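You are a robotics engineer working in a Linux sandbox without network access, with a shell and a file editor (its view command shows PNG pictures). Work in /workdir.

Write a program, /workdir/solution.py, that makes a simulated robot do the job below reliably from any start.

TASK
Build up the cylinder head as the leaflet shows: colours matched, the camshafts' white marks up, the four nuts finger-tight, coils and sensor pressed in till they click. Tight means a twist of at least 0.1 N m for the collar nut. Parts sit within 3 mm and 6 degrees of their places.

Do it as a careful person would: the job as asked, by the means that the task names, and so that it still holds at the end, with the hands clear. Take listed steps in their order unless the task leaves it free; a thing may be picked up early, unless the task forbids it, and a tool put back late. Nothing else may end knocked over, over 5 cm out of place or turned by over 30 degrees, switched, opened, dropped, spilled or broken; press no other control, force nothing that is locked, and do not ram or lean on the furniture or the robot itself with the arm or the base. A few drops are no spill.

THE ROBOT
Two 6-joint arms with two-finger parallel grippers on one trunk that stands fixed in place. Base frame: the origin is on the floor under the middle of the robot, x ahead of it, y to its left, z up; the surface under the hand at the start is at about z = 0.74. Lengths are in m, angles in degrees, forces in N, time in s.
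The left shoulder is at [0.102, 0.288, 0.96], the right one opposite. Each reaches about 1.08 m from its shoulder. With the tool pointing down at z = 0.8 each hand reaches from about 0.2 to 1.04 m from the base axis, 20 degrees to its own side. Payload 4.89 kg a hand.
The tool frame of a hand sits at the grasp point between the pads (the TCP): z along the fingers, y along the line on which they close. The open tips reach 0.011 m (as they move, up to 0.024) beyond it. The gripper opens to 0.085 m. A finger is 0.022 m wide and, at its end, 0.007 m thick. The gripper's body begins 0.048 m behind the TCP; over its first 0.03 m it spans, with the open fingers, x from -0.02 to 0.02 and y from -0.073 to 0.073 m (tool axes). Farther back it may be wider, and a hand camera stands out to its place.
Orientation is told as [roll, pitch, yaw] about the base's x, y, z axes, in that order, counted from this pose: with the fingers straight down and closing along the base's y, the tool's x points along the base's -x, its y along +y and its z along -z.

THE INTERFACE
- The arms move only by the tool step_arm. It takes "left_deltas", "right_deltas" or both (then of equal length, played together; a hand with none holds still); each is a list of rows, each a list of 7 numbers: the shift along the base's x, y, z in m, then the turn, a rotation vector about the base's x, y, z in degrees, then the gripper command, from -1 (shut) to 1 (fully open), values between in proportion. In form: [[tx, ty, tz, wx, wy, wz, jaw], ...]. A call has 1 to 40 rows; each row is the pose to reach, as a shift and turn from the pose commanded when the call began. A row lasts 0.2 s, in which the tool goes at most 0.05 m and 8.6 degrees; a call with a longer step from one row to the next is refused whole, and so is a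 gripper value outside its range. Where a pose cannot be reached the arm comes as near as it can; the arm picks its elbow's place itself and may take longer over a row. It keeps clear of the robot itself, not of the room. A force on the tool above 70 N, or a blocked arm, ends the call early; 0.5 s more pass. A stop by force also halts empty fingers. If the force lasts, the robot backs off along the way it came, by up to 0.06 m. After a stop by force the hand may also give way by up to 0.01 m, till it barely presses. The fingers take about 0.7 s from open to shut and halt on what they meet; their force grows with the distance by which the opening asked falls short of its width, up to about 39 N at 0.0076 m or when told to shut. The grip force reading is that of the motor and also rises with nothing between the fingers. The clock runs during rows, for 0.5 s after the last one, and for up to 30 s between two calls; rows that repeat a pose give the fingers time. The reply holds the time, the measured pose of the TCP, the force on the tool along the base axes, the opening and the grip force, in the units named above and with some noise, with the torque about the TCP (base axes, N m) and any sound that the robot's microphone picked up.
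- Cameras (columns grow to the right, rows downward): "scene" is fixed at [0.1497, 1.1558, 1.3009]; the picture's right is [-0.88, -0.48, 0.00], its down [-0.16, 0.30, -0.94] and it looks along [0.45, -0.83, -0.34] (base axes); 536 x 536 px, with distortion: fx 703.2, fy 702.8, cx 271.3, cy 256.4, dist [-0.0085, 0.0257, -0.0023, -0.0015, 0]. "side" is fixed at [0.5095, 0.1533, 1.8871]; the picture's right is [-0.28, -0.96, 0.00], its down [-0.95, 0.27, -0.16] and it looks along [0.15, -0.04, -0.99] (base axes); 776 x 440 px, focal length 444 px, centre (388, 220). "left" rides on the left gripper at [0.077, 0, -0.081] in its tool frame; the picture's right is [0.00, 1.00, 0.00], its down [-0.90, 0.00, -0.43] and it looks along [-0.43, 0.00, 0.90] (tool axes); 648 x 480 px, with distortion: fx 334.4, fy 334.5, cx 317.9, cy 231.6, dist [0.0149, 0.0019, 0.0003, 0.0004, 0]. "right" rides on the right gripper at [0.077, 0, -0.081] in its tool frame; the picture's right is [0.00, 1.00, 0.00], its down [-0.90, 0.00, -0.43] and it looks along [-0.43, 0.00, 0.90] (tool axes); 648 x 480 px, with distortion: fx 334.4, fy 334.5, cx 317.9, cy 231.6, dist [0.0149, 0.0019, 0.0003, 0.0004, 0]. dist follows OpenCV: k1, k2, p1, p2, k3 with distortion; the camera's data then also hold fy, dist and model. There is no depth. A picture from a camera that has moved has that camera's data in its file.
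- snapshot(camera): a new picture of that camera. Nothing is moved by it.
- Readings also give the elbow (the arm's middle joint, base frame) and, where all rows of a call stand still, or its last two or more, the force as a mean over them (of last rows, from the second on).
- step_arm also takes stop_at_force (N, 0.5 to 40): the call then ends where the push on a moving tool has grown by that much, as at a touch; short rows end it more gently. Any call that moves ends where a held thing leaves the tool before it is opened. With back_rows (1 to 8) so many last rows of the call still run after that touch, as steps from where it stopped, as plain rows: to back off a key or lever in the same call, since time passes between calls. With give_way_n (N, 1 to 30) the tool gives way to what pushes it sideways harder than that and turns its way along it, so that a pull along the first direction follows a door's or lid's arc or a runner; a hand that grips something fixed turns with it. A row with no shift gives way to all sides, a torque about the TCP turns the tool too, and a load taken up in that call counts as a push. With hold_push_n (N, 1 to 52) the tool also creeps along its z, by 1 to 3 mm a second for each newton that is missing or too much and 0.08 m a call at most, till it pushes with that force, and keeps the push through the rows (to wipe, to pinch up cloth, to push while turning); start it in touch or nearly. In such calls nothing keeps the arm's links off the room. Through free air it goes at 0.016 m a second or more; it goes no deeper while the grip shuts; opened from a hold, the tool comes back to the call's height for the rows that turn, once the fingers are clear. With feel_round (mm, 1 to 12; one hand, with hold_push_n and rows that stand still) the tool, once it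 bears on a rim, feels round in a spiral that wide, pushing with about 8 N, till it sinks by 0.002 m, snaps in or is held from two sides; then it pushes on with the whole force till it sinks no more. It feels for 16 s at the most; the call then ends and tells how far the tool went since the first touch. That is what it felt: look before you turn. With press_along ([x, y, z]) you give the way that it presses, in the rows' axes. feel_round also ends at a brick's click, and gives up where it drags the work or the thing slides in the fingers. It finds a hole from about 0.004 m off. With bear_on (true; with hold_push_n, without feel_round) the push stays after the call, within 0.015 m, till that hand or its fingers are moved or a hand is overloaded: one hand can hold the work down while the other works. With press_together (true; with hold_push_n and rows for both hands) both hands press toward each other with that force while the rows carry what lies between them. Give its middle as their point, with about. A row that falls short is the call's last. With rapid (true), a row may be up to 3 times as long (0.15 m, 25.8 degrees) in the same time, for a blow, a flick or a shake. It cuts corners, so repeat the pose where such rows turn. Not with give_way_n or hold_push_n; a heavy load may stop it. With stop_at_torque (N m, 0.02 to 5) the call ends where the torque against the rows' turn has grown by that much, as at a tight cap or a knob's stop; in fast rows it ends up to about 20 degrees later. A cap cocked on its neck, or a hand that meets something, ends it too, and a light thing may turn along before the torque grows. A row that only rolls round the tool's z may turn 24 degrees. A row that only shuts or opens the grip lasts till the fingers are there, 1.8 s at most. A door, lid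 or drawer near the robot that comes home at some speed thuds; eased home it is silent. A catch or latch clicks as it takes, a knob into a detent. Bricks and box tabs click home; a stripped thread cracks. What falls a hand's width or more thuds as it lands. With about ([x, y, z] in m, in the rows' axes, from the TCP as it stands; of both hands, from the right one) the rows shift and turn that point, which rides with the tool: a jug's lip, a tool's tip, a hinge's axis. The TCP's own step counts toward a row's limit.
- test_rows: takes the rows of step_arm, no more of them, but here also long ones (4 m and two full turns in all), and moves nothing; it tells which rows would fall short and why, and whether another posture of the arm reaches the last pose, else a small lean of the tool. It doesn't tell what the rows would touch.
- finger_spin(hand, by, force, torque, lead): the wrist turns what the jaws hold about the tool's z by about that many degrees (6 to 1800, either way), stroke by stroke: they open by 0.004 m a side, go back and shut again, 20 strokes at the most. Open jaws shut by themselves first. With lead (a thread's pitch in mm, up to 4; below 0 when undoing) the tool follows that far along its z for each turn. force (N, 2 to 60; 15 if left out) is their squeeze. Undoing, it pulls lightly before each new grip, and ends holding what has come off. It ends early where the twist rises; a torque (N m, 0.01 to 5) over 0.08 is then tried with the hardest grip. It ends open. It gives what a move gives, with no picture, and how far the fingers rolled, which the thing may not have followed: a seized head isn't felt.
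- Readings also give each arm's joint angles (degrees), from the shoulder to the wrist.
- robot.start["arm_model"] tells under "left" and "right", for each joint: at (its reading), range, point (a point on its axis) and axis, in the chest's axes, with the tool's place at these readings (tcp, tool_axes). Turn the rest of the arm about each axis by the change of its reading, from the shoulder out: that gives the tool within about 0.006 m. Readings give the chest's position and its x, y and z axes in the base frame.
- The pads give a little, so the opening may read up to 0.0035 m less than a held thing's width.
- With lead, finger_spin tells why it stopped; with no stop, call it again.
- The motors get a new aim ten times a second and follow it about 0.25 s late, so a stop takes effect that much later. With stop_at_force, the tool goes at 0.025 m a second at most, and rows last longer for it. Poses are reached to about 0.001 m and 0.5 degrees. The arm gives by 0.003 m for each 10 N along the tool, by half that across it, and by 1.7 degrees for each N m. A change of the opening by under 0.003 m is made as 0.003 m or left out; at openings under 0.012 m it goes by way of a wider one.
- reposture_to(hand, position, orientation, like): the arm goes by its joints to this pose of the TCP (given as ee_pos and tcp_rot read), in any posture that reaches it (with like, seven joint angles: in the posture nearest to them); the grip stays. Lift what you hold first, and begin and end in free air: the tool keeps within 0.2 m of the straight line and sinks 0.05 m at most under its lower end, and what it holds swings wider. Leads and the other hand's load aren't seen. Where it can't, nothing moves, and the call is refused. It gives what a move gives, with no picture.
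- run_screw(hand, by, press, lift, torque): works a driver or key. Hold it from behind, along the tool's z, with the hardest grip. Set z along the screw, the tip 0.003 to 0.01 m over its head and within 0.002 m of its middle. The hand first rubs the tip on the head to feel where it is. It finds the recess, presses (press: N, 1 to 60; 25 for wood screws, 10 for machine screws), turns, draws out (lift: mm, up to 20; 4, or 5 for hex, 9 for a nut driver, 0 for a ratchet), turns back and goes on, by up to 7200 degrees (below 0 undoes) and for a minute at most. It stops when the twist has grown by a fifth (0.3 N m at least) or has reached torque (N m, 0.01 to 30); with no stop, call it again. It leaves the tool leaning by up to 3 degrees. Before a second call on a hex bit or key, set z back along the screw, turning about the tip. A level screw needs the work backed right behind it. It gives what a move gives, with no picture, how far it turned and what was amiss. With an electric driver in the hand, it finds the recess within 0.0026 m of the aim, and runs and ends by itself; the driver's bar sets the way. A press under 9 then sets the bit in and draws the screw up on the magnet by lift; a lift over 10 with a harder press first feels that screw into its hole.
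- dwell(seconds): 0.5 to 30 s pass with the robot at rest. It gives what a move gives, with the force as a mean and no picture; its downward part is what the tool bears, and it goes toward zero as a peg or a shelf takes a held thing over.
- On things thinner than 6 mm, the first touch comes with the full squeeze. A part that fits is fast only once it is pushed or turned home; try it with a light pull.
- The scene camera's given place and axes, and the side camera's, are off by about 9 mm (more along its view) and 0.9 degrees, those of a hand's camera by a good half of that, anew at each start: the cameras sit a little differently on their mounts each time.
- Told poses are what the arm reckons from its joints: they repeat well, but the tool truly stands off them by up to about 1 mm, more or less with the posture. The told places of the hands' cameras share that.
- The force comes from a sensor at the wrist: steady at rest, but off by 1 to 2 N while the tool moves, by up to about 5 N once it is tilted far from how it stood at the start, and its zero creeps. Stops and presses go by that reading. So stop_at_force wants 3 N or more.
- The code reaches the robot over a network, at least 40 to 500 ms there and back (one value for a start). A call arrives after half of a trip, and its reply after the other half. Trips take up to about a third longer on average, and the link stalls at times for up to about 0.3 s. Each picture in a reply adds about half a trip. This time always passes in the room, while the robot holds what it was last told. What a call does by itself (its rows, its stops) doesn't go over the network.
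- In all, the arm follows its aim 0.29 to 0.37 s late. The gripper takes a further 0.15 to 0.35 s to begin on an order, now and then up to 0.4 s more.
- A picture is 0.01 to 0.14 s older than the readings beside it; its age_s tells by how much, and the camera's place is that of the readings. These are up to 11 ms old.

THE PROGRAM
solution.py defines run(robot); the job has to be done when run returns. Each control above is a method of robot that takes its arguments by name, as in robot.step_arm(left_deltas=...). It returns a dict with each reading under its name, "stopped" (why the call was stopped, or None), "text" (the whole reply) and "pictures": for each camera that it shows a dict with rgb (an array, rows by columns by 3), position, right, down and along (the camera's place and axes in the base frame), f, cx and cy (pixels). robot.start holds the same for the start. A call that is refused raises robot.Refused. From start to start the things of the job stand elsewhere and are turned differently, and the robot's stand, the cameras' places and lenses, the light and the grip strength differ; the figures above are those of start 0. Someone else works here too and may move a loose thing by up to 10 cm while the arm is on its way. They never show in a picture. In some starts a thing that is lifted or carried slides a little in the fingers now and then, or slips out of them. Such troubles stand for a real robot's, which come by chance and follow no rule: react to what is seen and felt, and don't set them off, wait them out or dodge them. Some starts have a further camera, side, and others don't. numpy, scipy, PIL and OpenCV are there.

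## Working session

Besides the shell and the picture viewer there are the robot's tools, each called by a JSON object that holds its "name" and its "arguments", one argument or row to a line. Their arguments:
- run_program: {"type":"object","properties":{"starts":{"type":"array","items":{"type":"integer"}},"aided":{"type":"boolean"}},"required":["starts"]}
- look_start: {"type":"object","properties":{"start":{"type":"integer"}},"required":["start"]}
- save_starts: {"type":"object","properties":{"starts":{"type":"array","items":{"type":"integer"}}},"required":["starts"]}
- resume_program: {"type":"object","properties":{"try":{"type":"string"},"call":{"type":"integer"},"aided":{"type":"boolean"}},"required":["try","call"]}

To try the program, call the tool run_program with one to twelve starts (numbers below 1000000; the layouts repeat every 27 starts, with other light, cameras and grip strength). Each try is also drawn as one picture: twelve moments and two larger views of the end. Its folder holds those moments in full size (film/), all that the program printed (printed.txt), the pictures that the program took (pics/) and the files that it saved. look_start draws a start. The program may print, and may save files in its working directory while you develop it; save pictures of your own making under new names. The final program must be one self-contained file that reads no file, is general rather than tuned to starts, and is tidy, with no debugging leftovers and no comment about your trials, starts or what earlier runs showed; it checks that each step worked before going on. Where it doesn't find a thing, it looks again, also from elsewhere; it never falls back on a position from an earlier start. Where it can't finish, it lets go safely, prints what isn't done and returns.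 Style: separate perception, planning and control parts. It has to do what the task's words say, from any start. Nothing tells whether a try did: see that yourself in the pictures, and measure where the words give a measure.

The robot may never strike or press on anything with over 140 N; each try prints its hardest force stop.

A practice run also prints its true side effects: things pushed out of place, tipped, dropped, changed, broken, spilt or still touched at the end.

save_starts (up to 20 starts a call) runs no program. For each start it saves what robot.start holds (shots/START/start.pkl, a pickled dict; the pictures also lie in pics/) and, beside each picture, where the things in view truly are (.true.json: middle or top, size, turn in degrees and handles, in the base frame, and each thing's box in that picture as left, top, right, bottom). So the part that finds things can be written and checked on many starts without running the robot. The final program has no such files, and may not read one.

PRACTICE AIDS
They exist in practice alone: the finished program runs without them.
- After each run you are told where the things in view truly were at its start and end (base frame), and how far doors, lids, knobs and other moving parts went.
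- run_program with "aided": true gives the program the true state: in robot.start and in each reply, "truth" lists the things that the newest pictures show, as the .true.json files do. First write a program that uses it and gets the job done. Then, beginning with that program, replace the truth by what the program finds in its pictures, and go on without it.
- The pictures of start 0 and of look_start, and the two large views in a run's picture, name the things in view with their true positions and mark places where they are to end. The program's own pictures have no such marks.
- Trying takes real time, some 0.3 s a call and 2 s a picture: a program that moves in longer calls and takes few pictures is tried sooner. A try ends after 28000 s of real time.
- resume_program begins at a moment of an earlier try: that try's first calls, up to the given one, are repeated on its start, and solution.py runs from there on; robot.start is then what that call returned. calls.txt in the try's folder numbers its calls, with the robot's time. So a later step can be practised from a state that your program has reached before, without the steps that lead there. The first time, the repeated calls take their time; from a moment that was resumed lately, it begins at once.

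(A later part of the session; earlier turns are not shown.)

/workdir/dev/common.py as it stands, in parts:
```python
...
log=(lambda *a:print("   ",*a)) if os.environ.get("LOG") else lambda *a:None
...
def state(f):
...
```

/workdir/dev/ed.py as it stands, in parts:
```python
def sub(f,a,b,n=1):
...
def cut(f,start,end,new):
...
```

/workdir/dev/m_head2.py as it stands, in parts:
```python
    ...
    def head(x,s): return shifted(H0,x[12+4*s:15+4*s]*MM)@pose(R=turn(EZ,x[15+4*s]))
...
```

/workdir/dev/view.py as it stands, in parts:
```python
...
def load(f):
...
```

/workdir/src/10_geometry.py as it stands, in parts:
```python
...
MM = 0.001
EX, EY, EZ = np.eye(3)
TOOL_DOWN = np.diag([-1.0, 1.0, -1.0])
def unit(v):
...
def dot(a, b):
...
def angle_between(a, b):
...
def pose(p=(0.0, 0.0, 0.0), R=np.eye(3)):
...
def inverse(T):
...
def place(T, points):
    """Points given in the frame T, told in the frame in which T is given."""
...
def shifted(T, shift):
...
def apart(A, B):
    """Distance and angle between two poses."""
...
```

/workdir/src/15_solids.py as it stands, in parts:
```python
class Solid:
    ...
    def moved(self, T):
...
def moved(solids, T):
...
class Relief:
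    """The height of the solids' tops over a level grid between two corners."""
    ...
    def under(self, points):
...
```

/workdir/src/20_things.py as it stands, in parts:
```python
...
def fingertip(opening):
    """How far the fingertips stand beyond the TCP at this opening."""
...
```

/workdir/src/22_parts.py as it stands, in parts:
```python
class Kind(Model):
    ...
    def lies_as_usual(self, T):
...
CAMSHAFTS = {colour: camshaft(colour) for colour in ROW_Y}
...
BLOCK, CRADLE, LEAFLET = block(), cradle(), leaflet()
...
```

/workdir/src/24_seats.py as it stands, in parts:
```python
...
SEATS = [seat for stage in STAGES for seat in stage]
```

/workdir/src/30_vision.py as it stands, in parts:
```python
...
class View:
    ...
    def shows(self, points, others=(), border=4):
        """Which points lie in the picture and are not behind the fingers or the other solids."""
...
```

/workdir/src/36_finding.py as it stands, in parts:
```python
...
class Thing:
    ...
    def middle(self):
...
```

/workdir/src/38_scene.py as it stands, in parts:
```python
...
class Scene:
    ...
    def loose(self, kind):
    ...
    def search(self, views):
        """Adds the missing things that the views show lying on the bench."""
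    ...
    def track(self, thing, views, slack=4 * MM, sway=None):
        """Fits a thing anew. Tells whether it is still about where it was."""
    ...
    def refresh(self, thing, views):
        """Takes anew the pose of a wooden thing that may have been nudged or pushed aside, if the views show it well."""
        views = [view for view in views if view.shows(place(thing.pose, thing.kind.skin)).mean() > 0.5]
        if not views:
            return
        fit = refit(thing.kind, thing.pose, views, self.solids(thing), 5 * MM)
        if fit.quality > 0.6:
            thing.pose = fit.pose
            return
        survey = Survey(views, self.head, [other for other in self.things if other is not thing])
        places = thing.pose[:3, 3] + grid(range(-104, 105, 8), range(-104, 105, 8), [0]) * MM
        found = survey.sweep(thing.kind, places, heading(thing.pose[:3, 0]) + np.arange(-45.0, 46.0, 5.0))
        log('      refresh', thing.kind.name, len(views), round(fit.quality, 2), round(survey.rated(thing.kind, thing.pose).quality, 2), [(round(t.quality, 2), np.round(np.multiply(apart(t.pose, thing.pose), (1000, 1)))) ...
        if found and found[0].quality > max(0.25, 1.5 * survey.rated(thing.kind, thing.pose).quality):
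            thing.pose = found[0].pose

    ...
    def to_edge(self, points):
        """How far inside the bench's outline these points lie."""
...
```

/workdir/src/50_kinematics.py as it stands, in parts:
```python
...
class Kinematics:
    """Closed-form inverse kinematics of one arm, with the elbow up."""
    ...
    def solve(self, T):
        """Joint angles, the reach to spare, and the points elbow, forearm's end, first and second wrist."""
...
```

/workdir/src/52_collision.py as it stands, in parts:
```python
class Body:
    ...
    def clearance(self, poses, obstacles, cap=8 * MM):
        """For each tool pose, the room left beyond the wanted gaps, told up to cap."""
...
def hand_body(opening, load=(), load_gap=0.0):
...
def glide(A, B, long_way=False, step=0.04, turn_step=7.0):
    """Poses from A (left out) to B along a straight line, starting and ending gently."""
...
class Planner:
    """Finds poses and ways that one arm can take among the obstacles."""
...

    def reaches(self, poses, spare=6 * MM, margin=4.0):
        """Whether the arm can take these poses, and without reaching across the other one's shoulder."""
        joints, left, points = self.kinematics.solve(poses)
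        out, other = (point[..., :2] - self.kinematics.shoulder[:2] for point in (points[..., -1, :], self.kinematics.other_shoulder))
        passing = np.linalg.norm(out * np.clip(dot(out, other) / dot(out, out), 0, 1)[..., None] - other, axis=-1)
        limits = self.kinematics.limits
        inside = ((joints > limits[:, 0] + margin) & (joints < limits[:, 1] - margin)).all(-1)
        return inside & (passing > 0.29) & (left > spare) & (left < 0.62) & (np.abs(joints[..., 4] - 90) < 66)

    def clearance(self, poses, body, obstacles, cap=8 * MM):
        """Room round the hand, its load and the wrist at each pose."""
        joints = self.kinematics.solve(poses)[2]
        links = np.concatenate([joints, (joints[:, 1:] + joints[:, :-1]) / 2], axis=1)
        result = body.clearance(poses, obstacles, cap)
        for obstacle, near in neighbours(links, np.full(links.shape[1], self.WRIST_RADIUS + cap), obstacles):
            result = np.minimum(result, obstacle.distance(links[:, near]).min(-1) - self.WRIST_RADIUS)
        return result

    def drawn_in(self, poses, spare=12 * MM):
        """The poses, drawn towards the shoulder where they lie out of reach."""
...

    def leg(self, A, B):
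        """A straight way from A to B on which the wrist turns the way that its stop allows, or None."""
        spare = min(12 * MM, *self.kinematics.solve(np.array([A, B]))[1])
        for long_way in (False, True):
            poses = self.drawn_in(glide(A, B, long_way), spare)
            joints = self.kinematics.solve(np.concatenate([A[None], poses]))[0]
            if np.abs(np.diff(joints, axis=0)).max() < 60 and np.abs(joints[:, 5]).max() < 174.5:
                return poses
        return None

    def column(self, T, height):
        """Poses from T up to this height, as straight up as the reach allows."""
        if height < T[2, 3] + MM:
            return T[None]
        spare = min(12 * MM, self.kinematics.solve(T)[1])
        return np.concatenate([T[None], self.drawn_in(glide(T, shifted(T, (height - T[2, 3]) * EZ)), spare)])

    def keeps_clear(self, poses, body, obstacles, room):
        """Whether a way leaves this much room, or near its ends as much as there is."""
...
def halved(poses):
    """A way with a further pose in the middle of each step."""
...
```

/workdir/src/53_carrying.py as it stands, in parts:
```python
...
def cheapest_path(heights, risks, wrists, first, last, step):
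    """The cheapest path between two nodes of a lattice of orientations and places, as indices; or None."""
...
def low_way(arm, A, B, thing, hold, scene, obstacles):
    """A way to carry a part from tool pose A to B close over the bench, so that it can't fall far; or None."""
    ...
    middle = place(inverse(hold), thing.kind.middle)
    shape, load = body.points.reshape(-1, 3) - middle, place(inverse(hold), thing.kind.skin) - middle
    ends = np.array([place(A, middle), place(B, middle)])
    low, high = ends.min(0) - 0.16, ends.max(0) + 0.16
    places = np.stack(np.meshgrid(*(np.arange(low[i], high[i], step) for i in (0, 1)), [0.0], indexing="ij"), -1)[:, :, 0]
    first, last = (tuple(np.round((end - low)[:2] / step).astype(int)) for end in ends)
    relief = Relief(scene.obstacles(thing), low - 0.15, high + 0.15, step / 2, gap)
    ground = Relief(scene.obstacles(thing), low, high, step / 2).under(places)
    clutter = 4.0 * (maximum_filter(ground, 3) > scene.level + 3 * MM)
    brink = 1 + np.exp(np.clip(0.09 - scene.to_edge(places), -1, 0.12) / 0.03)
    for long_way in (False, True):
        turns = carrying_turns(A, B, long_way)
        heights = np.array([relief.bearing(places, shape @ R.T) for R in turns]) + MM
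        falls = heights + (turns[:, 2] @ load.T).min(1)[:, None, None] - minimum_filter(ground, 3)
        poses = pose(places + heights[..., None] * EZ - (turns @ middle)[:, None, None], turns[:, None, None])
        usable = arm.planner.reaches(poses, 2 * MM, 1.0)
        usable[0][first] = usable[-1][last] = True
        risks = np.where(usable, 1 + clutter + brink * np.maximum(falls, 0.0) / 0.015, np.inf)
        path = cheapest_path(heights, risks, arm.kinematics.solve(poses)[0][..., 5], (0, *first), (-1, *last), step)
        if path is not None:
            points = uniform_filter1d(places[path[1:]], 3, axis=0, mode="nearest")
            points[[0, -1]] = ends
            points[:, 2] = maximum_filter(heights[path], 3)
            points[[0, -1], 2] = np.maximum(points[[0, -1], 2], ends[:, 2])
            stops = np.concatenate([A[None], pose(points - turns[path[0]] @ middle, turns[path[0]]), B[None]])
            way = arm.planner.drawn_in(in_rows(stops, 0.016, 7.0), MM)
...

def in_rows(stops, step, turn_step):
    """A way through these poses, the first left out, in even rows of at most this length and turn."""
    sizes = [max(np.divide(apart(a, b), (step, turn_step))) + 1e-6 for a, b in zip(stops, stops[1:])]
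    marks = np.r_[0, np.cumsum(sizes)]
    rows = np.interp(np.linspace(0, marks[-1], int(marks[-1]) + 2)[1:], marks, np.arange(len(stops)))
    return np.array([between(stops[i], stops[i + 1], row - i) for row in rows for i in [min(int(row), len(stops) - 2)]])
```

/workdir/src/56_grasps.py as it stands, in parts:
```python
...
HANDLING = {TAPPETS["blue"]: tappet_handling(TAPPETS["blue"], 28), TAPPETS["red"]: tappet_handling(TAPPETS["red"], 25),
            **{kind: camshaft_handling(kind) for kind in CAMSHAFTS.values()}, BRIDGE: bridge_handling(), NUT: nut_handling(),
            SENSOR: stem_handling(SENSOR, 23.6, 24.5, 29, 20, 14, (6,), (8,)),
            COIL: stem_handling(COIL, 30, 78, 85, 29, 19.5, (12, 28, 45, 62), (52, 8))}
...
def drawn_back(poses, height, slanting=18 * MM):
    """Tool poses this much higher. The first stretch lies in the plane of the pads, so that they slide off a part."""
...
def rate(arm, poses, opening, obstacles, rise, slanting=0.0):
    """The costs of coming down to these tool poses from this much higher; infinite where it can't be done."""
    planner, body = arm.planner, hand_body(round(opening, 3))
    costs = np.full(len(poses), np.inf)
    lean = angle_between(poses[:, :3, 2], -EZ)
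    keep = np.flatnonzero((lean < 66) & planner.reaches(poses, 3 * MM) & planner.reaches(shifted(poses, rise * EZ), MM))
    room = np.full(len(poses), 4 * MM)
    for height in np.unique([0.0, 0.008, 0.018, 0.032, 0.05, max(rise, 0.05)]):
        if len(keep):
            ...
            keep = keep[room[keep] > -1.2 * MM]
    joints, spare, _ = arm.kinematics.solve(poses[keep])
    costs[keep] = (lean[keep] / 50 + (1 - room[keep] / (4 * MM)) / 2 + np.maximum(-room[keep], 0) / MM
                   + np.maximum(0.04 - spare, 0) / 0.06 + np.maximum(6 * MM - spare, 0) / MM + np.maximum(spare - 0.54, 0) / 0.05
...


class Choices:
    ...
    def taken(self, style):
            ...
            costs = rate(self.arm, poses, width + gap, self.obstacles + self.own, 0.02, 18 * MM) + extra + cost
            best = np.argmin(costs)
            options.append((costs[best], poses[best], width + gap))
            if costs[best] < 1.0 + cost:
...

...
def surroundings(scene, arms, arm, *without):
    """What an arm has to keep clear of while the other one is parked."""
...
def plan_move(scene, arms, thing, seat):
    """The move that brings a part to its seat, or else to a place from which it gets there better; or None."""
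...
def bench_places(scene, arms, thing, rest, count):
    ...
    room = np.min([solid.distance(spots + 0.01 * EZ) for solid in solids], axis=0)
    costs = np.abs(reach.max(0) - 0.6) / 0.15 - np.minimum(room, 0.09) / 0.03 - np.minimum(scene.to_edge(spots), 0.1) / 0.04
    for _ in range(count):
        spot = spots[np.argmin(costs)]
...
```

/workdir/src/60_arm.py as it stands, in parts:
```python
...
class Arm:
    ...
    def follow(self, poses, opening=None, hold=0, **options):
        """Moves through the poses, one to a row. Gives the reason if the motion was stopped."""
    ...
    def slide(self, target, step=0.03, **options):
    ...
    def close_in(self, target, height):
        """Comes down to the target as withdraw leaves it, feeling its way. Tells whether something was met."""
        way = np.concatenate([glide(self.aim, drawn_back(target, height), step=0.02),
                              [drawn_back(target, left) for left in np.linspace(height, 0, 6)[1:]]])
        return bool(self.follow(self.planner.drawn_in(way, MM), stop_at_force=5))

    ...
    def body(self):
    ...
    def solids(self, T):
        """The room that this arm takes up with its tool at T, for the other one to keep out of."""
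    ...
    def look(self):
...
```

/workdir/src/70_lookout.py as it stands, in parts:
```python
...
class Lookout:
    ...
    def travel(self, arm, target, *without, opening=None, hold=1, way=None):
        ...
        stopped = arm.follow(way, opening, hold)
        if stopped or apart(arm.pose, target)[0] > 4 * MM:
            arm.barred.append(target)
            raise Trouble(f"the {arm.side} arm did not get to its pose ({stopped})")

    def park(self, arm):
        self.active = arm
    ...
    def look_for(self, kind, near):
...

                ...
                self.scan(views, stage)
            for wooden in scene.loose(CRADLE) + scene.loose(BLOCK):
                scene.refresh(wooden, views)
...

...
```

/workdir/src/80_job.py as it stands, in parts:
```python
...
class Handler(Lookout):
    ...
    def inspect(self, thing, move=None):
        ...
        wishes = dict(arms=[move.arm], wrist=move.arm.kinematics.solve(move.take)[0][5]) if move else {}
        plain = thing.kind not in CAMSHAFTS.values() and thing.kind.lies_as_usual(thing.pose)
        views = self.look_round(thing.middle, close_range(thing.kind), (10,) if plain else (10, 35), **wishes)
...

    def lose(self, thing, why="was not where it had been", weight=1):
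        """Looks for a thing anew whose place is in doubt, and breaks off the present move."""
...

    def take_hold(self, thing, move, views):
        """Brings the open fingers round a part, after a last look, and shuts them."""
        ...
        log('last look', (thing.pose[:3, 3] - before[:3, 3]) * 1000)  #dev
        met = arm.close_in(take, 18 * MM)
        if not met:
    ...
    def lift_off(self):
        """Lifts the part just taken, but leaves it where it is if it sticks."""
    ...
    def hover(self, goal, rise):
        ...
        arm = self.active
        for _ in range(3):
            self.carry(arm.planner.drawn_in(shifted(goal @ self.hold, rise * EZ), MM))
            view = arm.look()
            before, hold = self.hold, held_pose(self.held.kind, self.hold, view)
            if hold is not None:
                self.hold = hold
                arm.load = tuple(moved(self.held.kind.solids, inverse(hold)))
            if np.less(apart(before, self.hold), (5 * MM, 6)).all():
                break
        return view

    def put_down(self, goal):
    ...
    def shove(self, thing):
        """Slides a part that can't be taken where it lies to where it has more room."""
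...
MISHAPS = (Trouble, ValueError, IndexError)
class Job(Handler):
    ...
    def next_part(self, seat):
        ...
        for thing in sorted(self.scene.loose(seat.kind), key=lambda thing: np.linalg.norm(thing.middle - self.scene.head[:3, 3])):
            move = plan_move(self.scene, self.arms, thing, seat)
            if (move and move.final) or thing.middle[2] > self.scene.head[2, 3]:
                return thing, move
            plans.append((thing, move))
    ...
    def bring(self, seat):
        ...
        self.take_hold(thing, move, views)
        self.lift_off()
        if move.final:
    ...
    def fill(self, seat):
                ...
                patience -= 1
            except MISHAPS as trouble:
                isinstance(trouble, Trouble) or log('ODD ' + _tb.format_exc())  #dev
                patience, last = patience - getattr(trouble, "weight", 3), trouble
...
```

```bash
cd /workdir; cat > dev/t_self2.py <<'EOF'
exec(open('/workdir/dev/common.py').read())
import re
out=pickle.load(open('/tmp/self_rows.pkl','rb'))
def feats(j,pts,tcp):
    P=np.vstack([pts[1:],tcp,(pts[3]+tcp)/2]); H=P[2:]
    bar=lambda P:np.hypot(P[:,0]-0.06,np.maximum(np.abs(P[:,1])-0.42,0)).min()
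    return j[1],bar(H),np.hypot(P[:,0],P[:,1]).min(),np.hypot(P[:,0]-0.06,P[:,1]+0.42).min(),j[3]
bad=[o for o in out if o[5] and ('body' in o[0] or "robot's" in o[0] or 'other' in o[0] or "can't" in o[0])]
for o in bad:
    f=feats(o[1],o[3],o[4])
    if f[0]>-45: print(o[0][18:],np.array(f),round(o[2],2),np.round(o[4]*1000),o[6])
ok=np.array([feats(o[1],o[3],o[4]) for o in out if o[5] and o[0]=='ok'])
print('ok pct',np.percentile(ok,[0,0.2,1,3,99.9],axis=0))
# poses that were really used
F=[]
for run in sorted(glob.glob('runs/02[01]_*')+glob.glob('runs/019_*')):
    st=pickle.load(open(run+'/state_bluetappet1.pkl','rb'))
    class R: start=st['start']
    K={s[0]:Kinematics(R.start,s) for s in('left','right')}
    for l in open(run+'/log.txt'):
        m=re.search(r"\.  ([lr]) \d+ \{'stop_at_force': [\d.]+\} \[([^\]]*)\] \[([^\]]*)\]",l)
        if m:
            T=pose(np.array(m[2].split(),float)*MM,Rotation.from_euler('xyz',np.array(m[3].split(),float),degrees=True).as_matrix()@TOOL_DOWN)
            j,left,pts=K[m[1]].solve(T); s=1 if m[1]=='l' else -1; F.append(feats(j,pts*[1,s,1],T[:3,3]*[1,s,1]))
print('used',len(F),np.percentile(F,[0,0.2,1,3,99.9],axis=0))
a=Arm(R,'left'); print(a.kinematics.solve(a.parking)[:2])
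EOF
python3 dev/t_self2.py
```

```text
 the other arm [ 19.74   0.19   0.23   0.3  117.55] 0.22 [ 291. -221. 1043.] 0.014
 the other arm [ 13.21   0.11   0.14   0.29 108.52] 0.27 [ 178. -141.  996.] 0.025
 the other arm [54.36  0.23  0.43  0.24 88.9 ] 0.06 [ 291. -362.  897.] 0.016
 the robot's b [-29.17   0.12   0.55   0.95  85.95] 0.59 [ 69. 544. 936.] 0.012
 the robot's b [  8.76   0.02   0.02   0.27 156.07] 0.34 [ 165. -172. 1125.] 0.014
 the other arm [ 60.8    0.21   0.41   0.21 114.99] 0.1 [ 269. -393.  761.] 0.044
 the other arm [ 39.37   0.17   0.35   0.19 115.56] 0.18 [ 230. -344.  947.] 0.1
 the other arm [ 22.54   0.17   0.28   0.19 118.22] 0.15 [ 230. -339. 1191.] 0.048
 the robot's b [-9.83  0.02  0.02  0.44 59.15] 0.35 [ 166.  146. 1127.] 0.012
 the robot's b [-18.86   0.12   0.46   0.85  70.12] 0.52 [179. 420. 950.] 0.007
 the other arm [21.85  0.22  0.25  0.31 88.19] 0.18 [ 371. -101. 1077.] 0.012
 the other arm [  7.28   0.07   0.1    0.26 110.55] 0.24 [ 165. -180. 1124.] 0.042
 the robot's b [ 21.41   0.16   0.2    0.46 125.29] 0.46 [223. 102. 761.] 0.007
 the robot's b [ 60.04   0.23   0.4    0.77 271.17] 0.62 [467. 456. 809.] 0.012
 the other arm [ 40.31   0.2    0.33   0.21 138.38] 0.2 [ 256. -356.  912.] 0.051
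 the robot's b [  5.3    0.15   0.26   0.59 130.8 ] 0.56 [208. 175. 785.] 0.011
 the robot's b [ 27.01   0.04   0.01   0.41 180.31] 0.5 [202. -13. 871.] 0.013
 the other arm [21.43  0.21  0.25  0.3  99.47] 0.17 [ 373. -160. 1111.] 0.023
 the other arm [ 30.49   0.15   0.31   0.15 126.31] 0.13 [ 211. -402. 1187.] 0.014
 the robot's b [-42.69   0.18   0.49   0.87  91.34] 0.58 [224. 486. 921.] 0.012
 the other arm [ 47.13   0.27   0.39   0.29 103.32] 0.12 [ 330. -302.  868.] 0.008
 the other arm [ 0.25  0.1   0.16  0.29 99.88] 0.24 [ 157. -150. 1186.] 0.039
 the other arm [ 39.01   0.22   0.35   0.25 110.61] 0.15 [ 281. -315.  927.] 0.045
 the other arm [55.32  0.21  0.4   0.24 46.66] 0.02 [ 268. -294. 1023.] 0.004
 the robot's b [ 29.16   0.14   0.19   0.39 199.81] 0.54 [231. -69. 792.] 0.004
 the robot's b [-14.2    0.29   0.61   1.01 106.43] 0.59 [332. 553. 868.] 0.016
 the other arm [ 36.16   0.19   0.32   0.23 128.22] 0.25 [ 248. -281.  882.] 0.005
 the robot's b [-43.2    0.11   0.32   0.7   74.6 ] 0.55 [174. 272. 946.] 0.004
 the other arm [ 23.89   0.22   0.27   0.3  110.47] 0.16 [ 387. -215. 1110.] 0.011
 the robot's b [ 28.24   0.02   0.03   0.31 129.49] 0.4 [208. -27. 826.] 0.012
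 the robot's b [-43.25   0.22   0.5    0.92  90.82] 0.6 [218. 606. 910.] 0.014
 the other arm [ 14.98   0.15   0.19   0.29 134.55] 0.24 [ 286. -244. 1104.] 0.018
ok pct [[-74.54   0.     0.01   0.16  27.09]
 [-59.31   0.01   0.06   0.29  39.99]
 [-47.76   0.06   0.13   0.31  52.43]
 [-36.09   0.15   0.21   0.35  62.67]
 [ 70.94   0.75   1.06   1.4  242.04]]
used 2231 [[ -8.76   0.08   0.11   0.29  57.9 ]
 [  4.07   0.17   0.19   0.33  65.65]
 [ 11.89   0.29   0.3    0.4   79.53]
 [ 22.32   0.34   0.38   0.46  85.41]
 [ 83.95   0.91   0.94   1.13 231.8 ]]
(array([-65.66, -18.11,  99.6 ,  81.48,  90.01, -20.65]), np.float64(0.289081511203908))
```

```bash
cd /workdir; grep -n "has moved" runs/021_start154/log.txt | head -2; python3 - <<'EOF'
import re
L=open('/workdir/runs/021_start154/log.txt').read().split('\n')
i=[k for k,l in enumerate(L) if 'has moved' in l][0]
for l in L[i-14:i+14]: print(re.sub(r' +',' ',l)[:150])
EOF
grep -c "has moved" runs/02[01]*/log.txt | grep -v ":0"; cat src/30_vision.py | sed -n 95,179p
```

```text
813:[537 1842.2] TROUBLE a coil has moved
825:[543 1867.5] TROUBLE a coil has moved
[530 1820.1] pressed 18 True [ 0.18 -0.18 0.36]
[531 1822.0] . r 5 [814.8 -25.6 923.2] [ 0.3 -0.1 14.8] F [-0.1 0.3 -0.9] T [-0.08 -0.02 0.01] w 0.0 32.2 
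[531 1822.0] #### STATE before coil 1 call 531 real 1515
[532 1827.9] . r 1 [814.8 -25.6 923.1] [ 0.3 -0.1 14.8] F [-0.1 0.3 -0.4] T [-0.08 -0.01 0.01] w 85.1 0.1 
[533 1830.4] . r 8 [ 988.5 -151.2 845.9] [ 12.4 -25. 17.3] F [-0.4 0.7 -0.7] T [-0.08 -0.1 -0.06] w 85.1 0.0 
[534 1830.4] . look right 132
[534 1830.4] track coil 1 0.7 125 [-1.46 -1.97 1.59 -0.55 0.98 -0.05]
[534 1830.4] inspected coil [1006.98 -118.13 755.35] [ 1. -0. 0.03]
[534 1830.4] == coil 1 right cost 6.8 final False lean 30 32 to [0.96 0.26 0.06]
[535 1835.3] . r 1 [ 988.4 -151.1 845.8] [ 12.4 -25. 17.3] F [-0.6 0.5 -0.6] T [-0.06 -0.11 -0.05] w 46.4 0.1 
[536 1842.2] . r 30 [1024.2 -98. 813.1] [ 16.5 25.9 -143.4] F [ 0.1 0.3 -1.2] T [-0.07 -0.08 -0.05] w 46.4 0.1 
[537 1842.2] . look right 133
[537 1842.2] track coil 1 0.62 133 [ 1.73 1.89 -2.31 0.36 -0.62 -0.01]
[537 1842.2] track coil 2 0.57 258 [ 0.08 -0.13 -0.12 0.06 -0.11 0.16]
[537 1842.2] TROUBLE a coil has moved
[538 1848.8] . r 1 [1024.2 -98.1 813.2] [ 16.6 25.9 -143.3] F [ 0.3 0.4 -1.4] T [-0.09 -0.08 -0.06] w 85.1 0.0 
[539 1855.8] . r 30 [ 989.3 -151.3 845.1] [ 12.3 -25.3 17.4] F [ 0.2 0.5 -1. ] T [-0.03 -0.04 -0.01] w 85.1 0.1 
[540 1855.8] . look right 134
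[540 1855.8] track coil 1 0.67 125 [-1.72 -1.51 2.09 -0.33 0.59 -0.11]
[540 1855.8] inspected coil [1007.07 -117.88 755. ] [ 1. -0. 0.03]
[540 1855.8] == coil 1 right cost 6.9 final False lean 31 32 to [0.96 0.26 0.06]
[541 1860.6] . r 1 [ 989.3 -151.2 845.1] [ 12.3 -25.3 17.4] F [ 0.3 0.5 -1. ] T [-0.03 -0.03 -0.01] w 46.4 0.0 
[542 1867.5] . r 30 [1024.9 -97.4 812.9] [ 16.7 26.1 -143.3] F [ 0.3 0. -1.1] T [-0.03 -0.08 -0.04] w 46.4 0.1 
[543 1867.5] . look right 135
[543 1867.5] track coil 1 0.64 132 [ 1.85 1.75 -1.48 0.38 -0.67 -0.08]
[543 1867.5] track coil 2 0.6 257 [-0.13 -0.26 -0.6 -0.01 0.03 0.05]
[543 1867.5] TROUBLE a coil has moved
[544 1874.1] . r 1 [1024.9 -97.5 812.9] [ 16.7 26.1 -143.3] F [ 0.1 0.5 -1.1] T [-0.09 -0.1 -0.08] w 85.1 0.1 
runs/020_start138/log.txt:1
runs/020_start139/log.txt:1
runs/020_start145/log.txt:1
runs/021_start149/log.txt:1
runs/021_start150/log.txt:1
runs/021_start153/log.txt:1
runs/021_start154/log.txt:26
runs/021_start156/log.txt:1
runs/021_start157/log.txt:26

def outline_points(outlines, eye):
    """Points, tangents, outward directions and cues of a model's outlines, as seen from the eye."""
    pieces = [outline.seen_from(eye) for outline in outlines]
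    cues = [np.tile(outline.cue, (len(piece[0]), 1)) for outline, piece in zip(outlines, pieces)]
    return [np.concatenate(column) for column in zip(*pieces)] + [np.concatenate(cues)]


def find_edges(view, points, tangents, outwards, cues, reach):
    """Searches across an outline for the edge it makes in the picture.

    A cue is the colour direction in which the inside of the outline exceeds the outside, or zero
    for an edge of any kind. Gives the edge pixels, the outline's normals and the edges' contrast.
    """
    pixels = view.project(points)
    along = unit(view.project(points + 1e-4 * tangents) - pixels)
    normals = np.stack([-along[:, 1], along[:, 0]], -1)
    normals *= np.where(dot(normals, view.project(points + 1e-4 * outwards) - pixels) < 0, -1.0, 1.0)[:, None]
    steps = np.arange(-np.ceil(2 * reach) - 3, np.ceil(2 * reach) + 4) / 2
    lines = pixels[:, None] + steps[:, None] * normals[:, None]
    colours = sum(view.sample(lines + side * along[:, None]) for side in (-1.2, 0.0, 1.2)) / 3
    colours = np.sqrt(np.maximum(colours, 0.0) + 10.0)
    drop, steps = colours[:, :-4] - colours[:, 4:], steps[2:-2]
    contrast = np.where(cues.any(1)[:, None], dot(drop, cues[:, None]), np.linalg.norm(drop, axis=-1))
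    left, middle, right = contrast[:, :-2], contrast[:, 1:-1], contrast[:, 2:]
    peaks = np.where((middle >= left) & (middle > right), np.maximum(middle, 0.0), 0.0)
    best = np.argmax(np.sqrt(peaks) * np.exp(-0.5 * (steps[1:-1] / max(reach, 1.0)) ** 2), axis=1)
    left, middle, right, peak = (values[np.arange(len(points)), best] for values in (left, middle, right, peaks))
    offset = steps[1:-1][best] + 0.25 * np.clip((right - left) / np.maximum(2 * middle - left - right, 1e-6), -1, 1)
    return pixels + offset[:, None] * normals, normals, peak


class Match:
    """The edges that one view shows of a model at about the pose T."""

    def __init__(self, view, model, T, reach, others=()):
        eye = place(inverse(T), view.eye)
        points, tangents, outwards, cues = outline_points(model.outlines, eye)
        seen = view.shows(place(T, points), others) & ~hidden(eye, points, model.solids, -0.3 * MM)
        self.view, self.points, R = view, points[seen], T[:3, :3]
        self.edges, self.normals, contrast = find_edges(
            view, place(T, self.points), tangents[seen] @ R.T, outwards[seen] @ R.T, cues[seen], reach)
        self.weights = np.clip((contrast - 0.15) / 0.6, 0.0, 1.0)

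    def errors(self, T, frame=None):
        return dot(self.view.project(place(T, self.points), frame) - self.edges, self.normals)

    def agreement(self, T):
        within = max(0.8, 0.4 * MM / self.view.pixel_size(T[:3, 3]))
        return np.sum(self.weights * (np.abs(self.errors(T)) < within))


def robust_solve(errors_of, weights, spread, x, scale, rounds=3):
    """Gauss-Newton steps on pixel errors with outliers; spread is each unknown's prior about zero."""
    prior = np.diag(1.0 / np.asarray(spread, float) ** 2)
    for _ in range(rounds):
        errors = errors_of(x)
        slopes = np.stack([errors_of(x + 0.01 * e) - errors for e in np.eye(len(x))], -1) / 0.01
        trust = weights / (1 + (errors / scale) ** 2) ** 2 / max(scale, 0.7) ** 2
        normal = slopes.T @ (slopes * trust[:, None]) + prior
        x = x - np.linalg.solve(normal, slopes.T @ (trust * errors) + prior @ x)
    return x


class Fit:
    """A model's pose, fitted to views. pose_of gives the pose for a vector of unknowns in mm and degrees."""

    def __init__(self, views, model, pose_of, spread, reaches=(5, 3, 2), others=(), start=0.0):
        self.x = np.zeros(len(spread)) + start
        for reach in reaches:
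            matches = [Match(view, model, pose_of(self.x), reach, others) for view in views]

            def errors_of(x):
                T = pose_of(x)
                return np.concatenate([match.errors(T) for match in matches])

            weights = np.concatenate([match.weights for match in matches])
            self.x = robust_solve(errors_of, weights, spread, self.x, 0.45 * reach)
        self.pose = pose_of(self.x)
        self.count = len(weights)
        self.support = sum(match.agreement(self.pose) for match in matches)
        self.quality = self.support / max(self.count, 10)
        self.merit = self.support - 0.25 * self.count
```

```bash
cd /workdir; python3 - <<'EOF'
import glob,re
for f in sorted(glob.glob('runs/02[01]*/log.txt')):
    L=open(f).read().split('\n'); seat=None
    for i,l in enumerate(L):
        if '#### STATE' in l: seat=re.search(r'before (.*) call',l)[1]; k=0
        if '] ==' in l: k+=1; last=re.sub(r' +',' ',l)[13:80]
        if 'no low way' in l:
            prev=[x for x in L[:i] if re.search(r'\.  [lr] ',x)][-1]; nxt=[x for x in L[i:] if re.search(r'\.  [lr] ',x)][0]
            g=lambda x:re.sub(r' +',' ',re.search(r'\.  [lr] (\d+)',x)[1]+' '+' '.join(re.findall(r'\[[-\d. ]+\]',x)[1:3]))
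            print(f[5:17],seat,k,last,'|',g(prev),'->',g(nxt))
EOF
```

```text
020_start137 sensor 1 == sensor right cost 3.4 final True lean 60 30 to [0. 0. 1.] | 5 [ 621.8 -249.7 776. ] [ -0.1 59.6 -132.8] -> 32 [752.5 -24.6 886.5] [ 0.1 -30.2 0. ]
020_start137 coil 1 1 == coil 1 right cost 4.5 final True lean 44 45 to [0. 0. 1.] | 5 [ 617.7 -392.2 783.2] [ 19.9 40. -98.5] -> 27 [747.8 20.4 952.1] [ 0.6 -45.1 -0.4]
020_start139 sensor 1 == sensor right cost 3.2 final True lean 60 30 to [0. 0. 1.] | 5 [ 694.4 -347.7 776.3] [ -0.1 59.2 -111.9] -> 30 [803.8 -76. 887.8] [ 0.1 -30.1 -0.3]
020_start141 coil 2 1 == coil 2 right cost 4.6 final True lean 22 65 to [0. 0. 1.] | 5 [ 683.6 -416.3 785.2] [ 0.1 -21.2 -42. ] -> 24 [723.4 -84.6 951.6] [ -0.3 65.1 -60.2]
020_start142 nut 4 1 == nut 4 right cost 2.2 final False lean 24 24 to [0. 0. 1.] | 5 [1030.4 -432.3 783.5] [ 0. -24.4 -13.3] -> 30 [649.2 131.7 783.1] [ 0.3 -24. 29.8]
020_start145 sensor 2 == sensor right cost 3.7 final True lean 54 37 to [0. 0. 1.] | 5 [ 703.3 -248.3 778.6] [ 0.1 53.6 -90.3] -> 24 [ 548.8 -512.9 885.5] [ 0. -37. -45.]
020_start146 sensor 1 == sensor right cost 3.5 final True lean 60 30 to [0. 0. 1.] | 5 [ 604.9 -263.2 775.4] [ -0.2 59.4 -137.9] -> 34 [699.1 -6.9 922.9] [ 9.1 -31.4 27.8]
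021_start147 coil 2 1 == coil 2 right cost 2.0 final False lean 15 3 to [-1. -0. 0.06] | 5 [ 817. -415.5 785.1] [-14.9 -3.2 14.6] -> 34 [621.4 185.2 924.6] [ 0.1 -3.7 -179.9]
021_start151 coil 1 1 == coil 1 right cost 3.3 final True lean 49 37 to [0. 0. 1.] | 5 [ 888.8 -125.6 782.3] [ 0.2 -49.1 40.6] -> 28 [ 888.7 -125.9 921.3] [ 0.1 -49.1 40.6]
021_start154 nut 4 1 == nut 4 right cost 1.4 final True lean 4 4 to [0. 0. 1.] | 5 [ 685.6 -466. 781.6] [ 0.1 -4.1 -18.8] -> 15 [ 753.9 -115.8 896.1] [ 0.2 -3.9 14.9]
021_start154 sensor 1 == sensor right cost 3.8 final True lean 52 37 to [0. 0. 1.] | 5 [ 631.4 -312.3 779.6] [ 0.2 52.7 -80.7] -> 28 [800.5 -25.4 885.4] [ -0.2 -37.1 0.2]
021_start156 bridge 2 1 = bridge 2 right cost 2.7 final False lean 24 24 to [0. 0. 1.] | 5 [ 787.1 -516. 782.9] [ 0.5 -24. -54. ] -> 37 [704.7 125.5 782.4] [ 0.1 -24. 89.8]
021_start157 nut 3 1 == nut 3 right cost 0.2 final True lean 0 0 to [0. 0. 1.] | 5 [ 567.1 -385.6 781.4] [-0.1 -0.4 -5.1] -> 16 [775.4 -64.7 895.7] [ 0.1 0. 15. ]
021_start157 nut 4 1 == nut 4 right cost 2.2 final False lean 24 24 to [0. 0. 1.] | 5 [ 758.6 -386. 784.2] [ -0.1 -23.9 -36.3] -> 28 [580.5 210.8 783.9] [ 0.1 -24.1 45. ]
021_start158 bridge 2 1 = bridge 2 right cost 3.4 final True lean 15 12 to [0. 0. 1.] | 5 [ 723.7 -408.4 790.1] [ -8.2 -12. 33.2] -> 15 [810.3 -65.8 904.7] [ 0.2 -12.3 -0.1]
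```

```bash
cd /workdir; cat > dev/t_low.py <<'EOF'
exec(open('/workdir/dev/common.py').read())
CASES=[(137,'sensor'),(137,'coil 1'),(139,'sensor'),(141,'coil 2'),(142,'nut 4'),(146,'sensor'),(147,'coil 2'),(151,'coil 1'),(154,'nut 4'),(154,'sensor'),(156,'bridge 2'),(157,'nut 3'),(157,'nut 4'),(158,'bridge 2')]
def one(case):
    n,name=case; o=[]
    sc,arms=state(glob.glob(f'runs/02[01]_start{n}')[0]+f'/state_{name.replace(" ","")}.pkl'); seat={s.name:s for s in SEATS}[name]
    for thing in sc.loose(seat.kind):
        move=plan_move(sc,arms,thing,seat); arm=move.arm; h=HANDLING[seat.kind]
        arm.load=tuple(moved(thing.kind.solids,inverse(move.hold))); arm.opening=arm.asked=move.width
        A=shifted(move.take,0.012*EZ); B=arm.planner.drawn_in(shifted(move.goal@move.hold,(h.entry+h.pauses[0] if move.final else 0.012)*EZ),MM)
        obstacles=surroundings(sc,arms,arm,thing); kc=arm.planner.keeps_clear; notes=[]
        def kc2(poses,body,obs,room):
            r=kc(poses,body,obs,room); P=halved(halved(poses)); c=arm.planner.clearance(P,body,obs,0.02); i=np.argmin(c)
            if not r:
                k=np.argmin([arm.planner.clearance(P[i:i+1],body,[ob],0.02)[0] for ob in obs]); notes.append(f'min {c.min()*1000:.0f} at {i}/{len(P)} body {body.clearance(P,obs,0.02).min()*1000:.0f} obst {k}/{len(obs)}')
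            return r
        arm.planner.keeps_clear=kc2; t=time.time()
        w=low_way(arm,A,B,thing,move.hold,sc,obstacles); arm.planner.keeps_clear=kc
        o.append(f'{n} {name} {move.final} d {np.linalg.norm(A[:2,3]-B[:2,3]):.2f} '+('NONE' if w is None else f'rows {len(w)} top {w[:,2,3].max():.3f}')+f' {time.time()-t:.1f}s {notes[:2]} {len(notes)}')
        arm.load=()
    return '\n'.join(o)
from multiprocessing import Pool
print('\n'.join(Pool(4).map(one,CASES)))
EOF
nproc; python3 dev/t_low.py; grep -n "class Relief" -A32 src/15_solids.py
```

```text
2
137 sensor True d 0.26 NONE 1.9s ['min -8 at 44/181 body 5 obst 3/93'] 1
137 coil 1 True d 0.43 NONE 2.4s ['min -1 at 26/189 body 6 obst 3/94'] 1
137 coil 1 False d 0.68 rows 60 top 0.786 1.4s [] 0
139 sensor True d 0.29 NONE 1.9s ['min -41 at 32/177 body 5 obst 3/93'] 1
141 coil 2 True d 0.34 NONE 1.7s ['min -2 at 32/185 body 6 obst 3/94'] 1
142 nut 4 False d 0.68 NONE 3.1s ['min -32 at 40/257 body 8 obst 3/95'] 1
146 sensor True d 0.31 rows 44 top 0.894 0.8s [] 0
147 coil 2 False d 0.63 NONE 2.6s ['min -8 at 40/237 body 5 obst 3/94'] 1
151 coil 1 True d 0.25 NONE 1.5s ['min -1 at 20/125 body -1 obst 43/94'] 1
151 coil 1 False d 0.23 rows 24 top 0.787 0.4s [] 0
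154 nut 4 True d 0.36 NONE 1.0s ['min -14 at 16/125 body 5 obst 3/95'] 1
154 sensor True d 0.33 NONE 1.7s ['min -25 at 12/153 body 5 obst 3/93'] 1
156 bridge 2 False d 0.65 rows 59 top 0.792 1.0s [] 0
157 nut 3 False d 0.62 NONE 2.4s ['min -7 at 16/205 body 8 obst 3/95'] 1
157 nut 3 True d 0.38 NONE 0.9s ['min -11 at 11/141 body 5 obst 3/95'] 1
157 nut 4 False d 0.62 NONE 2.5s ['min -7 at 16/205 body 8 obst 3/95'] 1
158 bridge 2 True d 0.35 NONE 0.8s ['min -21 at 12/125 body 5 obst 3/96'] 1
100:class Relief:
101-    """The height of the solids' tops over a level grid between two corners."""
102-
103-    def __init__(self, solids, low, high, cell, grow=0.0):
104-        self.low, self.cell = low[:2], cell
105-        self.heights = np.zeros(np.ceil((high - low)[:2] / cell).astype(int) + 1)
106-        for solid in solids:
107-            first, last = self.cells(solid.bounds + [[-grow - cell], [grow + cell]]).T
108-            x, y = np.meshgrid(np.arange(first[0], first[1] + 1), np.arange(last[0], last[1] + 1), indexing="ij")
109-            eye = solid.frame[:3, 3] * [1, 1, 0] + 500 * EZ
110-            rays = np.stack([self.low[0] + x * cell, self.low[1] + y * cell, 0 * x], -1) - eye
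111-            self.heights[x, y] = np.maximum(self.heights[x, y], eye[2] * (1 - solid.entry(eye, rays, grow)))
112-
113-    def cells(self, points):
114-        return np.clip(np.round((points[..., :2] - self.low) / self.cell), 0, np.array(self.heights.shape) - 1).astype(int)
115-
116-    def under(self, points):
117-        cells = self.cells(points)
118-        return self.heights[cells[..., 0], cells[..., 1]]
119-
120-    def bearing(self, places, shape):
121-        """How high a shape, given as points, rests with its origin over each of these places."""
122-        shape = shape[np.argsort(shape[:, 2])]
123-        steps = np.round(shape[:, :2] / self.cell).astype(int)
124-        steps, lowest = np.unique(steps, axis=0, return_index=True)
125-        rim = np.abs(steps).max()
126-        padded = np.pad(self.heights, rim, mode="edge")
127-        strides = np.array([padded.shape[1], 1])
128-        cells, result = (self.cells(places) + rim) @ strides, np.full(places.shape[:-1], -np.inf)
129-        for step, height in zip(steps @ strides, shape[lowest, 2]):
130-            np.maximum(result, padded.take(cells + step) - height, out=result)
131-        return result
132-
```

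```bash
cd /workdir; cat dev/ed.py; cat > /tmp/e1.py <<'EOF'
exec(open('dev/ed.py').read())
# --- self-collision and bowed ways
cut('src/52_collision.py','    def reaches(self, poses','    def clearance(self, poses, body, obstacles, cap=8 * MM):\n        """Room round the hand, its load','''    def from_shoulders(self, points):
        """The level vectors to these points from the line between the robot's shoulders."""
        own, across = self.kinematics.shoulder, self.kinematics.other_shoulder - self.kinematics.shoulder
        return (points - own - np.clip(dot(points - own, across) / dot(across, across), 0, 1)[..., None] * across) * [1, 1, 0]

    def cramp(self, poses):
        """By about how far the arm comes too near to itself, to the trunk or to the other shoulder at these poses."""
        joints, left, points = self.kinematics.solve(poses)
        out, other = (point[..., :2] - self.kinematics.shoulder[:2] for point in (points[..., -1, :], self.kinematics.other_shoulder))
        passing = np.linalg.norm(out * np.clip(dot(out, other) / dot(out, out), 0, 1)[..., None] - other, axis=-1)
        hand = np.linalg.norm(self.from_shoulders(np.array([points[..., -1, :], poses[..., :3, 3]])), axis=-1).min(0)
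        return np.max([0.32 - passing, 0.185 - hand, left - 0.57, (-35 - joints[..., 1]) / 300], axis=0)

    def reaches(self, poses, spare=6 * MM, margin=4.0):
        """Whether the arm can take these poses."""
        joints, left, _ = self.kinematics.solve(poses)
        limits = self.kinematics.limits
        inside = ((joints > limits[:, 0] + margin) & (joints < limits[:, 1] - margin)).all(-1)
        return inside & (left > spare) & (np.abs(joints[..., 4] - 90) < 66) & (self.cramp(poses) < 0)

''')
cut('src/52_collision.py','    def leg(self, A, B):','    def column(self','''    def leg(self, A, B):
        """A way from A to B, bowed away from the robot if need be, on which the wrist turns as its stop allows; or None."""
        ends, length = np.array([A, B]), np.linalg.norm(B[:3, 3] - A[:3, 3]) + MM
        spare, cramp = min(12 * MM, *self.kinematics.solve(ends)[1]), max(0.0, *self.cramp(ends)) + 5 * MM
        for bow, long_way in product((0.0, 0.07, 0.15, 0.25), (False, True)):
            poses = glide(A, B, long_way, 0.04 * length / (length + np.pi * bow))
            swell = bow * np.sin(np.linspace(0, np.pi, len(poses) + 1)[1:, None])
            poses = self.drawn_in(shifted(poses, swell * unit(self.from_shoulders(poses[:, :3, 3]))), spare)
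            joints = self.kinematics.solve(np.concatenate([A[None], poses]))[0]
            if np.abs(np.diff(joints, axis=0)).max() < 60 and np.abs(joints[:, 5]).max() < 174.5 and self.cramp(poses).max() < cramp:
                return poses
        return None

''')
# --- falling short
sub('src/60_arm.py','''        """Comes down to the target as withdraw leaves it, feeling its way. Tells whether something was met."""''','''        """Comes down to the target as withdraw leaves it, feeling its way. Tells whether something kept it from there."""''')
sub('src/60_arm.py','''        return bool(self.follow(self.planner.drawn_in(way, MM), stop_at_force=5))''','''        return bool(self.follow(self.planner.drawn_in(way, MM), stop_at_force=5)) or apart(self.pose, target)[0] > 3 * MM''')
sub('src/70_lookout.py','''        if stopped or apart(arm.pose, target)[0] > 4 * MM:
            arm.barred.append(target)
''','''        if stopped or apart(arm.pose, target)[0] > 4 * MM:
            arm.barred.append(target)
            if arm.planner.cramp(arm.pose) > -0.03:
                arm.slide(shifted(arm.aim, 0.05 * unit(arm.planner.from_shoulders(arm.aim[:3, 3])) + 0.02 * EZ), stop_at_force=8)
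''')
sub('src/70_lookout.py','''            for wooden in scene.loose(CRADLE) + scene.loose(BLOCK):''','''            if not views:
                continue
            for wooden in scene.loose(CRADLE) + scene.loose(BLOCK):''')
# --- low ways
sub('src/53_carrying.py','''    clutter = 4.0 *''','''    wrist_floor = Relief(scene.obstacles(thing), low - 0.45, high + 0.45, step, Planner.WRIST_RADIUS + gap)
    clutter = 4.0 *''')
cut('src/53_carrying.py','        risks = np.where(usable','def in_rows','''        joints, _, links = arm.kinematics.solve(poses)
        pinched = 30.0 * (links[..., 2] < wrist_floor.under(links)).any(-1)
        risks = np.where(usable, 1 + clutter + pinched + brink * np.maximum(falls, 0.0) / 0.015, np.inf)
        path = cheapest_path(heights, risks, joints[..., 5], (0, *first), (-1, *last), step)
        if path is None:
            continue
        points = uniform_filter1d(places[path[1:]], 3, axis=0, mode="nearest")
        points[[0, -1]] = ends
        points[:, 2] = maximum_filter(heights[path], 3)
        points[[0, -1], 2] = np.maximum(points[[0, -1], 2], ends[:, 2])
        stops = pose(points - turns[path[0]] @ middle, turns[path[0]])
        for _ in range(6):
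            way = arm.planner.drawn_in(in_rows(np.concatenate([A[None], stops, B[None]]), 0.016, 7.0), MM)
            if arm.planner.keeps_clear(np.concatenate([A[None], way]), body, obstacles, 0.0):
                return way
            stops = shifted(stops, gap * maximum_filter(arm.planner.clearance(stops, body, obstacles) < 4 * MM, 5)[:, None] * EZ)
    return None


''')
# --- grasps: the shut fingers and the way up
sub('src/56_grasps.py','''    joints, spare, _ = arm.kinematics.solve(poses[keep])
''','''    for height in (0.075, 0.105) if len(keep) else ():
        path = planner.drawn_in(drawn_back(poses[keep], height, slanting), 2 * MM)
        room[keep] = np.minimum(room[keep], np.maximum(planner.clearance(path, body, obstacles, 4 * MM), -2.5 * MM))
    joints, spare, _ = arm.kinematics.solve(poses[keep])
''')
sub('src/56_grasps.py','''            best = np.argmin(costs)
            options.append((costs[best], poses[best], width + gap))''','''            open_ones = np.flatnonzero(np.isfinite(costs))
            if len(open_ones):
                costs[open_ones] += np.where(hand_body(round(width, 3)).clearance(poses[open_ones], self.obstacles, MM) < -MM, np.inf, 0.0)
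            best = np.argmin(costs)
            options.append((costs[best], poses[best], width + gap))''')
sub('src/56_grasps.py','''    costs = np.abs(reach.max(0) - 0.6) / 0.15 - np.minimum(room, 0.09) / 0.03 - np.minimum(scene.to_edge(spots), 0.1) / 0.04
''','''    carried = sum(np.linalg.norm(spots - point, axis=1) for point in (thing.middle, scene.head[:3, 3]))
    costs = (np.abs(reach.max(0) - 0.6) / 0.15 + carried / 0.4
             - np.minimum(room, 0.09) / 0.03 - np.minimum(scene.to_edge(spots), 0.1) / 0.04)
''')
# --- taking hold
sub('src/80_job.py','''        plain = thing.kind not in CAMSHAFTS.values() and thing.kind.lies_as_usual(thing.pose)''','''        plain = thing.kind.sway < 1 and thing.kind.lies_as_usual(thing.pose)''')
cut('src/80_job.py','    def take_hold(self','        met = arm.close_in(take','''    def approach(self, thing, move, views):
        """Brings the open fingers over a part and adds a last look at it to the views. Tells whether the move still fits."""
        arm, before = move.arm, thing.pose
        top = place(thing.pose, thing.kind.skin)
        top = top[np.linalg.norm((top - move.take[:3, 3])[:, :2], axis=1) < 0.07, 2].max(initial=0.0)
        rise = max(top + 0.022 - place(move.take, fingertip(move.width) * EZ)[2], 0.025)
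        self.travel(arm, arm.planner.drawn_in(drawn_back(move.take, rise), 4 * MM), opening=move.opening)
        views.append(arm.look())
        if views[-1].shows(thing.middle[None], self.scene.solids(thing))[0] and not self.scene.track(thing, views[-1:]):
            self.lose(thing)
        if not self.scene.track(thing, views):
            del views[:-1]
            return False
        log('last look', (thing.pose[:3, 3] - before[:3, 3]) * 1000)  #dev
        if apart(before, thing.pose)[0] > 2.5 * MM:
            log('MOVED')  #dev
            return False
        if apart(before, thing.pose)[1] > 6:
            thing.pose = shifted(before, thing.pose[:3, 3] - before[:3, 3])
        move.take = thing.pose @ inverse(before) @ move.take
        return True

    def take_hold(self, thing, move):
        """Brings the open fingers round a part and shuts them."""
        arm, take = move.arm, move.take
''')
cut('src/80_job.py','''        move = plan_move(self.scene, self.arms, thing, seat)
        if move is None:
            return self.shove(thing)''','        self.lift_off()','''        for _ in range(3):
            move = plan_move(self.scene, self.arms, thing, seat)
            if move is None:
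                return self.shove(thing)
            log('==', seat.name, move.arm.side, 'cost', round(move.cost, 1), 'final', move.final, 'lean', round(angle_between(move.take[:3, 2], -EZ)), round(angle_between((move.goal @ move.hold)[:3, 2], -EZ)), 'to', move.goal[2, :3])  #dev
            if self.approach(thing, move, views):
                break
        else:
            self.lose(thing)
        self.take_hold(thing, move)
''')
sub('src/80_job.py','''    except MISHAPS as trouble:
        log(_tb.format_exc())  #dev''','''    except Exception as trouble:
        log(_tb.format_exc())  #dev''')
EOF
python3 /tmp/e1.py && python3 dev/t_low.py; cat dev/t_plan.py
```

```text
def sub(f,a,b,n=1):
    f='/workdir/src/'+f if '/' not in f else f
    s=open(f).read(); assert s.count(a)>=1,(f,a); open(f,'w').write(s.replace(a,b) if n==0 else s.replace(a,b,n))
def cut(f,start,end,new):
    f='/workdir/src/'+f if '/' not in f else f
    s=open(f).read(); i=s.index(start); j=s.index(end,i+1) if end else len(s); open(f,'w').write(s[:i]+new+s[j:])
137 sensor True d 0.26 rows 45 top 0.894 1.1s [] 0
137 coil 1 True d 0.43 rows 49 top 0.953 1.4s [] 0
137 coil 1 False d 0.41 rows 33 top 0.786 0.6s [] 0
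139 sensor True d 0.29 rows 47 top 0.894 1.1s [] 0
141 coil 2 True d 0.34 rows 47 top 0.953 0.7s [] 0
142 nut 4 False d 0.68 rows 55 top 0.822 1.1s [] 0
146 sensor True d 0.31 rows 44 top 0.894 0.9s [] 0
147 coil 2 False d 0.27 rows 33 top 0.786 0.6s [] 0
151 coil 1 True d 0.25 NONE 5.2s ['min -1 at 20/125 body -1 obst 43/94', 'min -1 at 20/125 body -1 obst 43/94'] 6
151 coil 1 False d 0.23 rows 24 top 0.787 0.2s [] 0
154 nut 4 True d 0.36 rows 31 top 0.899 0.3s [] 0
154 sensor True d 0.33 rows 39 top 0.890 0.8s [] 0
156 bridge 2 False d 0.65 rows 57 top 0.791 0.7s [] 0
157 nut 3 False d 0.22 rows 23 top 0.784 0.3s [] 0
157 nut 3 True d 0.38 rows 42 top 0.899 0.5s [] 0
157 nut 4 False d 0.22 rows 23 top 0.784 0.3s [] 0
158 bridge 2 True d 0.35 rows 33 top 0.908 0.3s [] 0
exec(open('dev/common.py').read())
def topdown(sc,th,R=0.16,px=320,title=''):
    im=np.full((px,px,3),255,np.uint8); c=th.middle
    f=lambda P:np.int32(np.stack([px/2-(P[:,1]-c[1])/R*px/2,px/2-(P[:,0]-c[0])/R*px/2],-1))
    for s in sc.solids():
        cv2.polylines(im,[cv2.convexHull(f(s.corners()))],True,(0,0,0),1)
    for s in th.solids: cv2.fillConvexPoly(im,cv2.convexHull(f(s.corners())),(255,0,0))
    cv2.putText(im,title,(3,14),0,0.45,(0,0,255)); return im
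for n in map(int,sys.argv[1:]):
    sc,arms=world(n); out=[]; t0=time.time()
    job=Job.__new__(Job); job.scene,job.arms,job.active=sc,arms,None
    for seat in SEATS:
        if not sc.loose(seat.kind): continue
        txt=''
        for k in range(5):
            th,m=job.next_part(seat)
            if m is None:
                txt+='NONE'
                cv2.imwrite(f'pics/none_{n:02d}_{seat.name.replace(" ","")}.png',topdown(sc,th,title=f'{n} {seat.name} {(th.middle*1000).round()}')[...,::-1])
                pickle.dump((sc.head,[(t.kind.name,t.pose,t.seat and t.seat.name) for t in sc.things],sc.bench,sc.things.index(th),n),open(f'/tmp/none_{n:02d}_{seat.name.replace(" ","")}.pkl','wb'))
                sc.things.remove(th); break
            final=th.kind is seat.kind and np.linalg.norm(m.goal[:3,3]-(sc.head@seat.pose)[:3,3])<1e-3; th.pose=m.goal
            txt+=('' if th.kind is seat.kind else f'[{th.kind.name}]')+f"{m.arm.side[0]}{m.cost:.1f}({angle_between(m.take[:3,2],-EZ):.0f}>{angle_between((m.goal@m.hold)[:3,2],-EZ):.0f})"
            if final: th.seat=seat; break
            txt+='+' if th.pose[2,3]<0.765 or th.kind not in CAMSHAFTS.values() else '+C'
        if '+' in txt or 'NONE' in txt or m.cost>3.5: out.append(seat.name[0]+seat.name.split()[-1][0]+':'+txt)
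    print(n,round(time.time()-t0),' '.join(out),flush=True)
```

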